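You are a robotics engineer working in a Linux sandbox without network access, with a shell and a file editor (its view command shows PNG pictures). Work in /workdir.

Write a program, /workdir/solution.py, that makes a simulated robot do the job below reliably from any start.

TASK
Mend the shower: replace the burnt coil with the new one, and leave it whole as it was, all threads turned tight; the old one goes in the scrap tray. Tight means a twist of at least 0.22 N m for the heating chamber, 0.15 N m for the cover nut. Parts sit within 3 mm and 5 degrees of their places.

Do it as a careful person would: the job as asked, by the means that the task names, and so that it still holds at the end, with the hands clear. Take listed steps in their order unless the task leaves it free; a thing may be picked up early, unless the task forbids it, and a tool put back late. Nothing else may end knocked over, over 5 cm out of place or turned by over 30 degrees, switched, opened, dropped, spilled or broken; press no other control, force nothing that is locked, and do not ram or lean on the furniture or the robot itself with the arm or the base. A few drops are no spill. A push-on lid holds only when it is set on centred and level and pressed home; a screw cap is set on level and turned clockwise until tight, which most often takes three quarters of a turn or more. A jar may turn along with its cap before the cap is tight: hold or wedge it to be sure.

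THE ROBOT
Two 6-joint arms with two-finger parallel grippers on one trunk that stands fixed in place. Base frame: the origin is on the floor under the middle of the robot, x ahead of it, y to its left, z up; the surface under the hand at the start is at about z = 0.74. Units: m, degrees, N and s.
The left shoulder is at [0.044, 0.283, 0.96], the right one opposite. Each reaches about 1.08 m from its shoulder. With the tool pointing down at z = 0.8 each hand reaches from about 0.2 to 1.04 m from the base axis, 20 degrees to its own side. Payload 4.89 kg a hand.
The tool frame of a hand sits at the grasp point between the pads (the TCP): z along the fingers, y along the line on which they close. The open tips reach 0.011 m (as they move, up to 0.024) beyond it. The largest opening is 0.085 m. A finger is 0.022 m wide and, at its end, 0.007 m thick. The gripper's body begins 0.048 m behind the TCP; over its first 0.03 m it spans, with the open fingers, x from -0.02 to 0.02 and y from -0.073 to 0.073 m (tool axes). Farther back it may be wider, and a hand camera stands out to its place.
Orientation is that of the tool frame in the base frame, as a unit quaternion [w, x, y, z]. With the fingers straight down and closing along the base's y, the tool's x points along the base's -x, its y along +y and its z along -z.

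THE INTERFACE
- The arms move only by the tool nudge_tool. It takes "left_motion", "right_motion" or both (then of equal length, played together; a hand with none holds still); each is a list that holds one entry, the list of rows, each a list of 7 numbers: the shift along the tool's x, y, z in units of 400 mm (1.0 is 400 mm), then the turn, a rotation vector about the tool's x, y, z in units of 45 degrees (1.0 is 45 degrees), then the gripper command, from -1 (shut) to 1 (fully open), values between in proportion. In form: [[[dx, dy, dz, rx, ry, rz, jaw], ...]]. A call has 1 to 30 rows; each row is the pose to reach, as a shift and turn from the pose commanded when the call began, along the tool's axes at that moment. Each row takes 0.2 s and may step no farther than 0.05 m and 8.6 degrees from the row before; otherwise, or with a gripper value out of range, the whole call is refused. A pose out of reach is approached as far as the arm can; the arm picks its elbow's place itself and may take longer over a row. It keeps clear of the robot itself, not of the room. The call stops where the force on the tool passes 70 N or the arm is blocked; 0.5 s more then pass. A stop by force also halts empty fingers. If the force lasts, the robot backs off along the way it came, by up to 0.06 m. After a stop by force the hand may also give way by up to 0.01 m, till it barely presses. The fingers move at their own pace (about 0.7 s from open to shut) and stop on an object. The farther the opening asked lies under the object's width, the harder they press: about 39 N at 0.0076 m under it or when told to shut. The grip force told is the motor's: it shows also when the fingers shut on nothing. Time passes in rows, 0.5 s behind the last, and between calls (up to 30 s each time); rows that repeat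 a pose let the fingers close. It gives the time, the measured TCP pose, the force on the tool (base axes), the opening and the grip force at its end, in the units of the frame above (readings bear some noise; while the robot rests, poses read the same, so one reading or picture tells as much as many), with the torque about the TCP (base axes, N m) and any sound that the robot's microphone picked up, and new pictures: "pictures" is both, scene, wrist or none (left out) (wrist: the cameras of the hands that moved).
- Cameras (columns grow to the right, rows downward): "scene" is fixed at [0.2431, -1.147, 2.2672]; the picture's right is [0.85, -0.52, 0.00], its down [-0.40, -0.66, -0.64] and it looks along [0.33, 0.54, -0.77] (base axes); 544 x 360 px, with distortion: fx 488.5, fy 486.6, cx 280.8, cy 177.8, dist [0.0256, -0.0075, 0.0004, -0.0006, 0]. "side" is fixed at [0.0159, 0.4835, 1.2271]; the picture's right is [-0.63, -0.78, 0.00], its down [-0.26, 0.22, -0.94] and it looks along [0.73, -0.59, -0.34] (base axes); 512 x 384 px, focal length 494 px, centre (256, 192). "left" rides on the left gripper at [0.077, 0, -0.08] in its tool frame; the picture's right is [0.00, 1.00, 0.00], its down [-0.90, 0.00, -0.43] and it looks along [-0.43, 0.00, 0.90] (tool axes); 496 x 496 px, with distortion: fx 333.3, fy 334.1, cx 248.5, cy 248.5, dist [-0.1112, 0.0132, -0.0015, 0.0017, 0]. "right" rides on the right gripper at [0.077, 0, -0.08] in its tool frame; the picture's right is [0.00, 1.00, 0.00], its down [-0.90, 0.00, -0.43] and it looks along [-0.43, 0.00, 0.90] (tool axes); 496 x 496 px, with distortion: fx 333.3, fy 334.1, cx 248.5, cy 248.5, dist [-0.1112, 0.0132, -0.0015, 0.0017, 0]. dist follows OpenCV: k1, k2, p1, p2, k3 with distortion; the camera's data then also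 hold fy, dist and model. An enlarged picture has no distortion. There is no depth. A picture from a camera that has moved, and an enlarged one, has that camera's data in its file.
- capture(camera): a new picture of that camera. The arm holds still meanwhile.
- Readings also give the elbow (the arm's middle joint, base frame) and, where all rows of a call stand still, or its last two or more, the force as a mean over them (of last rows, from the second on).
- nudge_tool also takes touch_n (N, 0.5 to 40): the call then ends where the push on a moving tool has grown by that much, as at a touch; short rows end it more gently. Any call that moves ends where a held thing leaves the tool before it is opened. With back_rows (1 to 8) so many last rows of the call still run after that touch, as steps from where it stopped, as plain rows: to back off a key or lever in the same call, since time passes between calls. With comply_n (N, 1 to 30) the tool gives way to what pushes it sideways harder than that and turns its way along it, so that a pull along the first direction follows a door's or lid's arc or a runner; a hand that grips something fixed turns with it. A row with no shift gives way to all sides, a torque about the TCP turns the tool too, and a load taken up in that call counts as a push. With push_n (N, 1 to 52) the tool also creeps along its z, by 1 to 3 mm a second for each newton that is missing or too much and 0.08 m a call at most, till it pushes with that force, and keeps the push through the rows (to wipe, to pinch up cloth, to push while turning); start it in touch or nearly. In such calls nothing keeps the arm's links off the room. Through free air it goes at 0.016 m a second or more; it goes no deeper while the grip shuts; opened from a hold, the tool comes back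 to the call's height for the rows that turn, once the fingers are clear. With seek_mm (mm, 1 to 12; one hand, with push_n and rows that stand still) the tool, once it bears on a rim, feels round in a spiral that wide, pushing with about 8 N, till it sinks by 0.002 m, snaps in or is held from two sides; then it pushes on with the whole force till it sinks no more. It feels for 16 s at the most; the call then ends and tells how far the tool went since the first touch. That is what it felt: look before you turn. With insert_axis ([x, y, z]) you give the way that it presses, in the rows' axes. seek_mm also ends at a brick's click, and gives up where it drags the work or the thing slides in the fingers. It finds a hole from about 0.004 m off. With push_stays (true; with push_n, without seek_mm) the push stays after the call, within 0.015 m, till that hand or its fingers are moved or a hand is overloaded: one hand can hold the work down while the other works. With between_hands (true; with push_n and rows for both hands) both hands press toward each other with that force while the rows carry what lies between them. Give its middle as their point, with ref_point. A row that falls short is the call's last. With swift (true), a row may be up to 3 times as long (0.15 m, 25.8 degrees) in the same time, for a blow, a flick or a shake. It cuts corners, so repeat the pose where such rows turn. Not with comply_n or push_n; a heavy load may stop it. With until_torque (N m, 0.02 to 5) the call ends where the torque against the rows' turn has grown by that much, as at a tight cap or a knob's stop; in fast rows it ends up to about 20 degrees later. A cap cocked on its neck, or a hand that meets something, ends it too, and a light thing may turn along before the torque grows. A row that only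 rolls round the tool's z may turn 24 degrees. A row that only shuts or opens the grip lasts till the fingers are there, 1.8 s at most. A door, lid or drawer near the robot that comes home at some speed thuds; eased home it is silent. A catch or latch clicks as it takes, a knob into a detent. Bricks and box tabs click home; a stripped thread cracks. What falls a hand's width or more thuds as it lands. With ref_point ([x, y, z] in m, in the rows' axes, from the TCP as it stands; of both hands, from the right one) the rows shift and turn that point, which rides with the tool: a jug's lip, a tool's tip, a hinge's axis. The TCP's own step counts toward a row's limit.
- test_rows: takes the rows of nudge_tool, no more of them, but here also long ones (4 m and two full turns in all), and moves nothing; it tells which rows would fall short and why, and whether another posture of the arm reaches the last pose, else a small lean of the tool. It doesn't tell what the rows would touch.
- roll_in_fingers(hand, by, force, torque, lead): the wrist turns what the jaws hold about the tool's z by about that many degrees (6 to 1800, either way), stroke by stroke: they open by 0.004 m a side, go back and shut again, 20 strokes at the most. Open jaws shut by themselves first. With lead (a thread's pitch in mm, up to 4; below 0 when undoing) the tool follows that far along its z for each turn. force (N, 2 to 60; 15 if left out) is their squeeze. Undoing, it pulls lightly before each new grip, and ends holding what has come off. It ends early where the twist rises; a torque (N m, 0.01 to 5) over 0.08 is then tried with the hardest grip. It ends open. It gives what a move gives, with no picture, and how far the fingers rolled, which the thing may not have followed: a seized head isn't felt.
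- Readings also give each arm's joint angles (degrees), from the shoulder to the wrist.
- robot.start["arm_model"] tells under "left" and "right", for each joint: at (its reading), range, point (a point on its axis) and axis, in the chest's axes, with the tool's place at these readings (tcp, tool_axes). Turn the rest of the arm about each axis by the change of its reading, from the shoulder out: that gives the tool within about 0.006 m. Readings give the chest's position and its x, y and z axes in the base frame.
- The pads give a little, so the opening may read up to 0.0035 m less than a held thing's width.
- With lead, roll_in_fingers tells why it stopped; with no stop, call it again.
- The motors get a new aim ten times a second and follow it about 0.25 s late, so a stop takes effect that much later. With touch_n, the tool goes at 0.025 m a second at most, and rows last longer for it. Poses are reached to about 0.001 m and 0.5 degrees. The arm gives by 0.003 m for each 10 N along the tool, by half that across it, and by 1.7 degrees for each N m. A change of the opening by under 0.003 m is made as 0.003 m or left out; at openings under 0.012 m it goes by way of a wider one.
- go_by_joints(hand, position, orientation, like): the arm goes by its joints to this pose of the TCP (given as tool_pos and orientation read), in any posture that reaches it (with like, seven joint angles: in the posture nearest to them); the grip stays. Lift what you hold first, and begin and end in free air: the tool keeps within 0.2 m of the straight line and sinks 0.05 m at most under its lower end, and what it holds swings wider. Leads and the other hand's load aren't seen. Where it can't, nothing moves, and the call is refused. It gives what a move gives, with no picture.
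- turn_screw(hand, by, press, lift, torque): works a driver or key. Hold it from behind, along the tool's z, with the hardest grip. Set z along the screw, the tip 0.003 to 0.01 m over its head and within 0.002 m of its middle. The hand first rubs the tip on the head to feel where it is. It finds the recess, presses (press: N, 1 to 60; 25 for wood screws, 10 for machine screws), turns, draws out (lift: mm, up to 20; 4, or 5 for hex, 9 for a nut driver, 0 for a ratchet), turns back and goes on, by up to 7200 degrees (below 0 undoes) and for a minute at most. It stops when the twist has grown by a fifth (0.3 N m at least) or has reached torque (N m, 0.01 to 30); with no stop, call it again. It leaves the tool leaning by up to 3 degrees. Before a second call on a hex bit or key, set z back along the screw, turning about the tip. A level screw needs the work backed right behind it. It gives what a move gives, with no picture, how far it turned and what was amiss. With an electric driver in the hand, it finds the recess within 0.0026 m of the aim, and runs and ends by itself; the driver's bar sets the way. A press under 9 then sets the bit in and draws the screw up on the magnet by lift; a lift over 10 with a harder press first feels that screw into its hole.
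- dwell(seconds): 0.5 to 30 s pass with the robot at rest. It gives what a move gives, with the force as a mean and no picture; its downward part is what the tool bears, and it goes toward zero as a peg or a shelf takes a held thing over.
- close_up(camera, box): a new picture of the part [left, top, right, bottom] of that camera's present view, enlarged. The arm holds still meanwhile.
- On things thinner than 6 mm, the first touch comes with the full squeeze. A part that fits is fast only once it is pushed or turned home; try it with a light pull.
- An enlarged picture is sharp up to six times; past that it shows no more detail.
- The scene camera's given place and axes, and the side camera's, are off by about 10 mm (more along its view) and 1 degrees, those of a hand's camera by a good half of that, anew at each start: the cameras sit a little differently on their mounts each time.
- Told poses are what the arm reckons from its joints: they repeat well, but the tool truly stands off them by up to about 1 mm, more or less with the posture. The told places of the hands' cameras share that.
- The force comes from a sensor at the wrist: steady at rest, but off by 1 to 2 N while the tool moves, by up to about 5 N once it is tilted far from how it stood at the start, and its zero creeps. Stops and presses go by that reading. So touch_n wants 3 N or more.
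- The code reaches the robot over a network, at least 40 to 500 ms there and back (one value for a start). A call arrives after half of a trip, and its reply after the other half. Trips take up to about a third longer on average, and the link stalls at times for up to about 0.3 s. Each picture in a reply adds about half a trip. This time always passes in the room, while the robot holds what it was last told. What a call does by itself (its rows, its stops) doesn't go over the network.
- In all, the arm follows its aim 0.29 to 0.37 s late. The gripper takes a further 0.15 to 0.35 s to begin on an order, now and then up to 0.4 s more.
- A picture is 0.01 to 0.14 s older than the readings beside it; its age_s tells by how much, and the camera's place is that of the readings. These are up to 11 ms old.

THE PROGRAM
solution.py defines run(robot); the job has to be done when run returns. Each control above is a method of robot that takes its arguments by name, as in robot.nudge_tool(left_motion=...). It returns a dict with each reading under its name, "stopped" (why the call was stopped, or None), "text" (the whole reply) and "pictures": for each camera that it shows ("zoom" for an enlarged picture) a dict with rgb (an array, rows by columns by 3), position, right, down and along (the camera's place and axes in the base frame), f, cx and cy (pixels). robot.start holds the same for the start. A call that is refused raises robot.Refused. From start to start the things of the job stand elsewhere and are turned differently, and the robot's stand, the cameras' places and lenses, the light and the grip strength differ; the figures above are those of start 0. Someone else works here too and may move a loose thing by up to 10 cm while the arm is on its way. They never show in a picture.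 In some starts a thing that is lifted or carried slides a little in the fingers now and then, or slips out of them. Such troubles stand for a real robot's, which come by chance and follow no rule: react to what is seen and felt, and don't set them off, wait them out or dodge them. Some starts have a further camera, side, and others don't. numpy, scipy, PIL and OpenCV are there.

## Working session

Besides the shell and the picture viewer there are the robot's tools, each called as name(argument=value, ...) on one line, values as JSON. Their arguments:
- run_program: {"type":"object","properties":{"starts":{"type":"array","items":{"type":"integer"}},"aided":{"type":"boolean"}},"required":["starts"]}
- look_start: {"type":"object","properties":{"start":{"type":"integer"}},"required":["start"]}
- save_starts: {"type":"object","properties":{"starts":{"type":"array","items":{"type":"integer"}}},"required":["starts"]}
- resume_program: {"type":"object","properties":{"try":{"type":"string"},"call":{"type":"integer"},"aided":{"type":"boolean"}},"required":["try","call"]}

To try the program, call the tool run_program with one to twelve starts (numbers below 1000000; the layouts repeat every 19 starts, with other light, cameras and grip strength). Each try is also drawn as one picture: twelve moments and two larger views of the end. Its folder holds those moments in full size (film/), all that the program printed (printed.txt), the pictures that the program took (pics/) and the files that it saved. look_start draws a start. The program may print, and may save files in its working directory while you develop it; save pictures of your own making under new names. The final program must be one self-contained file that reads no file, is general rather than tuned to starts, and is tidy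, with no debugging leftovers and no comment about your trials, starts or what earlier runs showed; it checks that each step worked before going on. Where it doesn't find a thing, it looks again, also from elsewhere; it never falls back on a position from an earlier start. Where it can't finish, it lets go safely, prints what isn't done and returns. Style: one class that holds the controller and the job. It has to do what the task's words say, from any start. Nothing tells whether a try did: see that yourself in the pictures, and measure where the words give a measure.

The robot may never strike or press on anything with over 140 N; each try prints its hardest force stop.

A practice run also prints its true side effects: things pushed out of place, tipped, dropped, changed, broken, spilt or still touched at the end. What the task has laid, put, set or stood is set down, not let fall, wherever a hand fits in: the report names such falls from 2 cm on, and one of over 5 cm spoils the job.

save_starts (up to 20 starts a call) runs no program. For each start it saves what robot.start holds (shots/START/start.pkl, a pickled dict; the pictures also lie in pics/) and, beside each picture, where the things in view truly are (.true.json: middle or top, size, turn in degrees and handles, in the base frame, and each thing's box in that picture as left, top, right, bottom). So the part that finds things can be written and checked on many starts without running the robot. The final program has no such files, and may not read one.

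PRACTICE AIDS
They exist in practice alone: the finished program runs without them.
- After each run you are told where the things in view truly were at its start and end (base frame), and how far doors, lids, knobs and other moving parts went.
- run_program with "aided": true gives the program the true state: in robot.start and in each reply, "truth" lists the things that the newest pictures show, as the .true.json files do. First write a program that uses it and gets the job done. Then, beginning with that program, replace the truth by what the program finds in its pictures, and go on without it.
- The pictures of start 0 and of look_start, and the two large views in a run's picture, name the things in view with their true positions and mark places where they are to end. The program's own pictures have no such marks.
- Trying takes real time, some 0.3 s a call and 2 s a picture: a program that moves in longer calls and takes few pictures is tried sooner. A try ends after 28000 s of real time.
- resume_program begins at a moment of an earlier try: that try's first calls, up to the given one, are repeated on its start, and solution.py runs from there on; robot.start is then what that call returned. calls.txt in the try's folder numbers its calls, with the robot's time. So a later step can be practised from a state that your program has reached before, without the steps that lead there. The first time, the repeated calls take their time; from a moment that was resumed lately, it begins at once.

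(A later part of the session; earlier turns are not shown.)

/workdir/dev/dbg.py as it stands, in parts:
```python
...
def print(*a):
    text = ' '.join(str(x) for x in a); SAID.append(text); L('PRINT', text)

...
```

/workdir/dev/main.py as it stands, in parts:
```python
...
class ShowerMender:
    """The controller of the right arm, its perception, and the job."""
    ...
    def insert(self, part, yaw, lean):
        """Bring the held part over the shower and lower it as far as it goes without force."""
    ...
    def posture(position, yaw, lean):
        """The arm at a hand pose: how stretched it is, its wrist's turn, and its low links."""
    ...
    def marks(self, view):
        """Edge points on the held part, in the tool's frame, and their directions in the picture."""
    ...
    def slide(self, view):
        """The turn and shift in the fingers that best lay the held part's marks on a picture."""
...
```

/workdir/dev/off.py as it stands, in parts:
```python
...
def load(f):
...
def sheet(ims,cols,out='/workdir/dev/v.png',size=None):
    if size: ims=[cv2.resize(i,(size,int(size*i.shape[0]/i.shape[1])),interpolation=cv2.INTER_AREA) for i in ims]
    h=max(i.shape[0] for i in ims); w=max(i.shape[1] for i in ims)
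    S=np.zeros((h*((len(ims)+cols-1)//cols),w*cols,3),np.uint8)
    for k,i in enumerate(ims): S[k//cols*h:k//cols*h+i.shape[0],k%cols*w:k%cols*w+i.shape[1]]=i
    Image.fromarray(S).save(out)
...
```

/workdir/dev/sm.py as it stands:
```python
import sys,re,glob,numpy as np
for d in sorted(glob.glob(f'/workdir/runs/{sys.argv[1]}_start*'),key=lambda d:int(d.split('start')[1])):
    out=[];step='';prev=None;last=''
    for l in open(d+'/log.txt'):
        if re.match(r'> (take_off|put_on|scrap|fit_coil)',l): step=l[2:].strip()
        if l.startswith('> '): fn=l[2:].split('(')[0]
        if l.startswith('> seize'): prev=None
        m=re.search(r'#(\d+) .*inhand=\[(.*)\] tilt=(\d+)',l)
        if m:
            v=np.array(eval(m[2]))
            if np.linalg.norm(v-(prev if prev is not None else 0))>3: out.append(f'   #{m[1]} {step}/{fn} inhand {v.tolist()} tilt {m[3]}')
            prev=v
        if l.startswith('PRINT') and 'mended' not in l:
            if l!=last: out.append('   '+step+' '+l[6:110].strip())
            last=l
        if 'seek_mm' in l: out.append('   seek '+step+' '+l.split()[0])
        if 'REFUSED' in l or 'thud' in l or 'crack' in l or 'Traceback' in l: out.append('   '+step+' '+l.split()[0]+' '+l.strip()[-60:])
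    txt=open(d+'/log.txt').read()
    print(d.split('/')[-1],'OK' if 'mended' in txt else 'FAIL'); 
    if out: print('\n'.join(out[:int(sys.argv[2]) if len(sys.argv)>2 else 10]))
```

run_program(starts=[44,51,60], aided=true)

```text
start 44: the program ran to its end; ended at 203 s after 118 calls; force stops 0; side effects: shower seal is still touched; picture: runs/019_start44/film.png
truly, at the start (base frame, m): spray cover middle [0.76, -0.1, 0.859], turned -90.0 degrees; rubber washer middle [0.76, -0.1, 0.907], turned -90.0 degrees; new coil middle [0.58, -0.415, 0.753], turned 63.0 degrees; cover nut middle [0.76, -0.1, 0.921], turned -90.0 degrees; shower scrap top [0.72, 0.23, 0.744], turned -90.0 degrees; scrap tray middle [0.72, 0.23, 0.751], turned -90.0 degrees
truly, at the end (base frame, m): spray cover middle [0.76, -0.1, 0.859], turned -90.0 degrees; rubber washer middle [0.679, 0.04, 0.744], turned -78.0 degrees; new coil middle [0.58, -0.415, 0.753], turned 63.0 degrees; cover nut middle [0.6, -0.1, 0.75], turned -165.0 degrees; shower scrap top [0.72, 0.23, 0.744], turned -90.0 degrees; scrap tray middle [0.72, 0.23, 0.751], turned -90.0 degrees
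t=202.5 calls=118 wall=276 cpu=2 ine 1302, in g
    r = f(self, *a, **k)
  File "solution.py", line 427, in seize
    self.close_on(part, width)
    ~~~~~~~~~~~~~^^^^^^^^^^^^^
  File "solution.py", line 440, in close_on
    raise RuntimeError(f"the fingers missed the {part.name}")
RuntimeError: the fingers missed the rubber washer

start 51: the program ran to its end; ended at 332 s after 221 calls; force stops 0; side effects: none; picture: runs/019_start51/film.png
truly, at the start (base frame, m): spray cover middle [0.81, -0.1, 0.859], turned -90.0 degrees; rubber washer middle [0.81, -0.1, 0.907], turned -90.0 degrees; new coil middle [0.661, -0.391, 0.753], turned -34.0 degrees; cover nut middle [0.81, -0.1, 0.921], turned -90.0 degrees; shower scrap top [0.77, 0.23, 0.744], turned -90.0 degrees
truly, at the end (base frame, m): scale sieve middle [0.638, -0.295, 0.746], turned -72.0 degrees; spray cover middle [0.86, -0.421, 0.784], turned -113.0 degrees; rubber washer middle [0.78, -0.26, 0.744], turned -102.0 degrees; new coil middle [0.661, -0.391, 0.753], turned -34.0 degrees; heating chamber middle [0.641, -0.239, 0.794], turned -19.0 degrees; cover nut middle [0.66, -0.1, 0.75], turned -167.0 degrees; burnt coil middle [0.81, -0.1, 0.834], turned -90.0 degrees; shower scrap top [0.77, 0.23, 0.744], turned -90.0 degrees; leaflet middle [1.088, -0.256, 0.873], turned -89.0 degrees
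t=332.5 calls=221 wall=430 cpu=4 lf, *a, **k)
  File "solution.py", line 420, in seize
    self.travel(position + drop * UP, yaw, lean)
    ~~~~~~~~~~~^^^^^^^^^^^^^^^^^^^^^^^^^^^^^^^^^
  File "solution.py", line 708, in travel
    raise RuntimeError("the arm met something on its way")
RuntimeError: the arm met something on its way

start 60: the program ran to its end; ended at 332 s after 224 calls; force stops 0; side effects: shower chamber is still touched; picture: runs/019_start60/film.png
truly, at the start (base frame, m): spray cover middle [0.86, -0.2, 0.859], turned -90.0 degrees; rubber washer middle [0.86, -0.2, 0.907], turned -90.0 degrees; new coil middle [0.688, -0.209, 0.753], turned -68.0 degrees; cover nut middle [0.86, -0.2, 0.921], turned -90.0 degrees; shower scrap top [0.82, 0.13, 0.744], turned -90.0 degrees
truly, at the end (base frame, m): scale sieve middle [0.684, -0.195, 0.765], turned 23.0 degrees; spray cover middle [0.861, -0.501, 0.784], turned -111.0 degrees; rubber washer middle [0.74, -0.08, 0.744], turned -80.0 degrees; new coil middle [0.746, -0.185, 0.754], turned -158.0 degrees; heating chamber middle [0.688, -0.205, 0.766], turned 23.0 degrees; cover nut middle [0.781, -0.34, 0.75], turned -179.0 degrees; burnt coil middle [0.86, -0.2, 0.834], turned -90.0 degrees; shower scrap top [0.82, 0.13, 0.744], turned -90.0 degrees; scrap tray middle [0.82, 0.13, 0.751], turned -90.0 degrees
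t=331.7 calls=224 wall=424 cpu=4 ", line 1219, in emul
    m.seize(part, grasp)
    ~~~~~~~^^^^^^^^^^^^^
  File "solution.py", line 1302, in g
    r = f(self, *a, **k)
  File "solution.py", line 426, in seize
    raise RuntimeError(f"something is in the way at the {part.name}")
RuntimeError: something is in the way at the new coil
```

```bash
cd /workdir; cat > dev/t6.py <<'E'
from off import *
for D in sorted(glob.glob('/workdir/runs/019*')):
    out=[]; ref=None
    for f in sorted(glob.glob(D+'/p*.pkl')):
        d=pickle.load(open(f,'rb'))
        if not d['held'] or 'dist' in d['pic'] and np.any(d['pic']['dist']): continue
        m,v=load(f)
        if 'check_hold' not in d['tag']:
            ref=m.marks(v)
            if out: print(D[-7:],name,'; '.join(out))
            out=[]; continue
        if 'emul' not in d['tag']: continue
        m.held.marks=ref; sc,tilt,sh=m.slide(v); name=m.held.part.name.split()[1][:3]
        out.append(f"({d['tag'][16:]}) {m.still:.2f}/{sc:.2f} [{sh[0]*1000:.0f},{sh[2]*1000:.0f},{tilt}]")
    if out: print(D[-7:],name,'; '.join(out))
E
python dev/t6.py; python dev/sm.py 019 3
```

```text
start44 nut (2 0) 0.59/0.59 [0,1,0]; (4 0) 0.56/0.60 [0,3,0]; (8 0) 0.10/0.62 [0,7,0]; (4 7) 0.36/0.57 [3,2,9]; (6 -14) 0.11/0.35 [-2,4,-15]; (10 14) 0.08/0.52 [5,7,15]
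start51 nut (2 0) 0.59/0.63 [0,2,0]; (4 0) 0.34/0.60 [0,4,0]; (8 0) 0.07/0.57 [0,8,0]; (4 7) 0.28/0.48 [0,5,6]; (6 -14) 0.10/0.35 [-4,7,-15]; (10 14) 0.15/0.42 [4,8,15]
start51 was (2 0) 0.71/0.73 [0,2,0]; (4 0) 0.34/0.76 [0,4,0]; (8 0) 0.23/0.73 [0,8,0]; (4 7) 0.45/0.64 [4,0,9]; (6 -14) 0.33/0.64 [-6,10,-24]; (10 14) 0.13/0.65 [6,5,15]
start51 cov (2 0) 0.50/0.66 [0,2,0]; (4 0) 0.26/0.64 [0,4,0]; (8 0) 0.20/0.63 [0,8,0]; (4 7) 0.17/0.39 [1,4,9]; (6 -14) 0.06/0.46 [-1,5,-15]; (10 14) 0.05/0.32 [3,10,15]
start51 cha (2 0) 0.58/0.64 [0,2,0]; (4 0) 0.37/0.63 [0,4,0]; (8 0) 0.31/0.60 [0,8,0]; (4 7) 0.40/0.50 [0,4,6]; (6 -14) 0.16/0.46 [-3,7,-15]; (10 14) 0.32/0.46 [4,9,15]
start60 nut (2 0) 0.65/0.67 [0,2,0]; (4 0) 0.43/0.66 [0,4,0]; (8 0) 0.12/0.62 [0,8,0]; (4 7) 0.40/0.57 [-1,5,6]; (6 -14) 0.14/0.44 [-4,7,-15]; (10 14) 0.13/0.53 [2,12,15]
start60 was (2 0) 0.70/0.75 [4,-3,3]; (4 0) 0.35/0.72 [4,-1,3]; (8 0) 0.16/0.73 [1,7,0]; (4 7) 0.42/0.67 [7,-5,12]; (6 -14) 0.31/0.63 [-4,8,-21]; (10 14) 0.18/0.65 [8,2,18]
start60 cov (2 0) 0.59/0.59 [0,1,0]; (4 0) 0.30/0.59 [0,3,0]; (8 0) 0.13/0.57 [0,7,0]; (4 7) 0.25/0.42 [0,4,6]; (6 -14) 0.08/0.40 [-1,5,-15]; (10 14) 0.10/0.33 [2,9,15]
start60 cha (2 0) 0.56/0.63 [0,2,0]; (4 0) 0.41/0.64 [0,4,0]; (8 0) 0.28/0.64 [0,8,0]; (4 7) 0.36/0.48 [0,4,6]; (6 -14) 0.14/0.47 [-3,7,-15]; (10 14) 0.30/0.49 [3,9,15]
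019_start44 FAIL
   #91 take_off(cover nut)/seize inhand [-0.9, 0.2, 6.6] tilt 0
   #93 take_off(cover nut)/seize inhand [-0.8, -0.2, 2.8] tilt 0
   #97 take_off(cover nut)/seize inhand [0.2, -0.0, 8.3] tilt 0
019_start51 FAIL
   #91 take_off(cover nut)/seize inhand [-0.7, -0.6, 7.7] tilt 0
   #93 take_off(cover nut)/seize inhand [-1.2, -0.6, 3.7] tilt 0
   #97 take_off(cover nut)/seize inhand [-0.5, -0.5, 8.7] tilt 0
019_start60 FAIL
   #90 take_off(cover nut)/seize inhand [-0.8, 0.1, 6.3] tilt 0
   #92 take_off(cover nut)/seize inhand [-2.0, -0.1, 2.1] tilt 0
   #96 take_off(cover nut)/seize inhand [-0.1, 0.3, 8.4] tilt 0
```

```bash
cd /workdir; cat > dev/t7.py <<'E'
from off import *
ims=[]
for s in (20,26,31):
    k=0
    for f in sorted(glob.glob(f'/workdir/runs/018_start{s}/p*.pkl')):
        d=pickle.load(open(f,'rb'))
        if d['held'] and d['held'][0]=='burnt coil':
            k+=1
            if k in (2,4): ims.append(d['pic']['rgb'])
for n in ['c_parkedz','tray','sock']:
    for f in glob.glob(f'/workdir/runs/00[678]_start0/{n}*.png')[:2]: ims.append(np.array(Image.open(f))[...,:3])
sheet(ims[:12],6,size=250)
E
python dev/t7.py; python - <<'E'
import sys; sys.path.insert(0,'/workdir/dev')
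from off import *
for z in (1.0,1.03,1.045,1.06,1.08):
  print(z,[round(M.ShowerMender.posture(np.array([0.91,-0.2,z]),5.7,l).stretch,3) for l in (0,8,10,12)])
E
```

```text
1.0 [np.float64(1.001), np.float64(0.957), np.float64(0.946), np.float64(0.935)]
1.03 [np.float64(1.014), np.float64(0.97), np.float64(0.959), np.float64(0.948)]
1.045 [np.float64(1.021), np.float64(0.977), np.float64(0.966), np.float64(0.955)]
1.06 [np.float64(1.029), np.float64(0.984), np.float64(0.973), np.float64(0.962)]
1.08 [np.float64(1.039), np.float64(0.994), np.float64(0.983), np.float64(0.972)]
```

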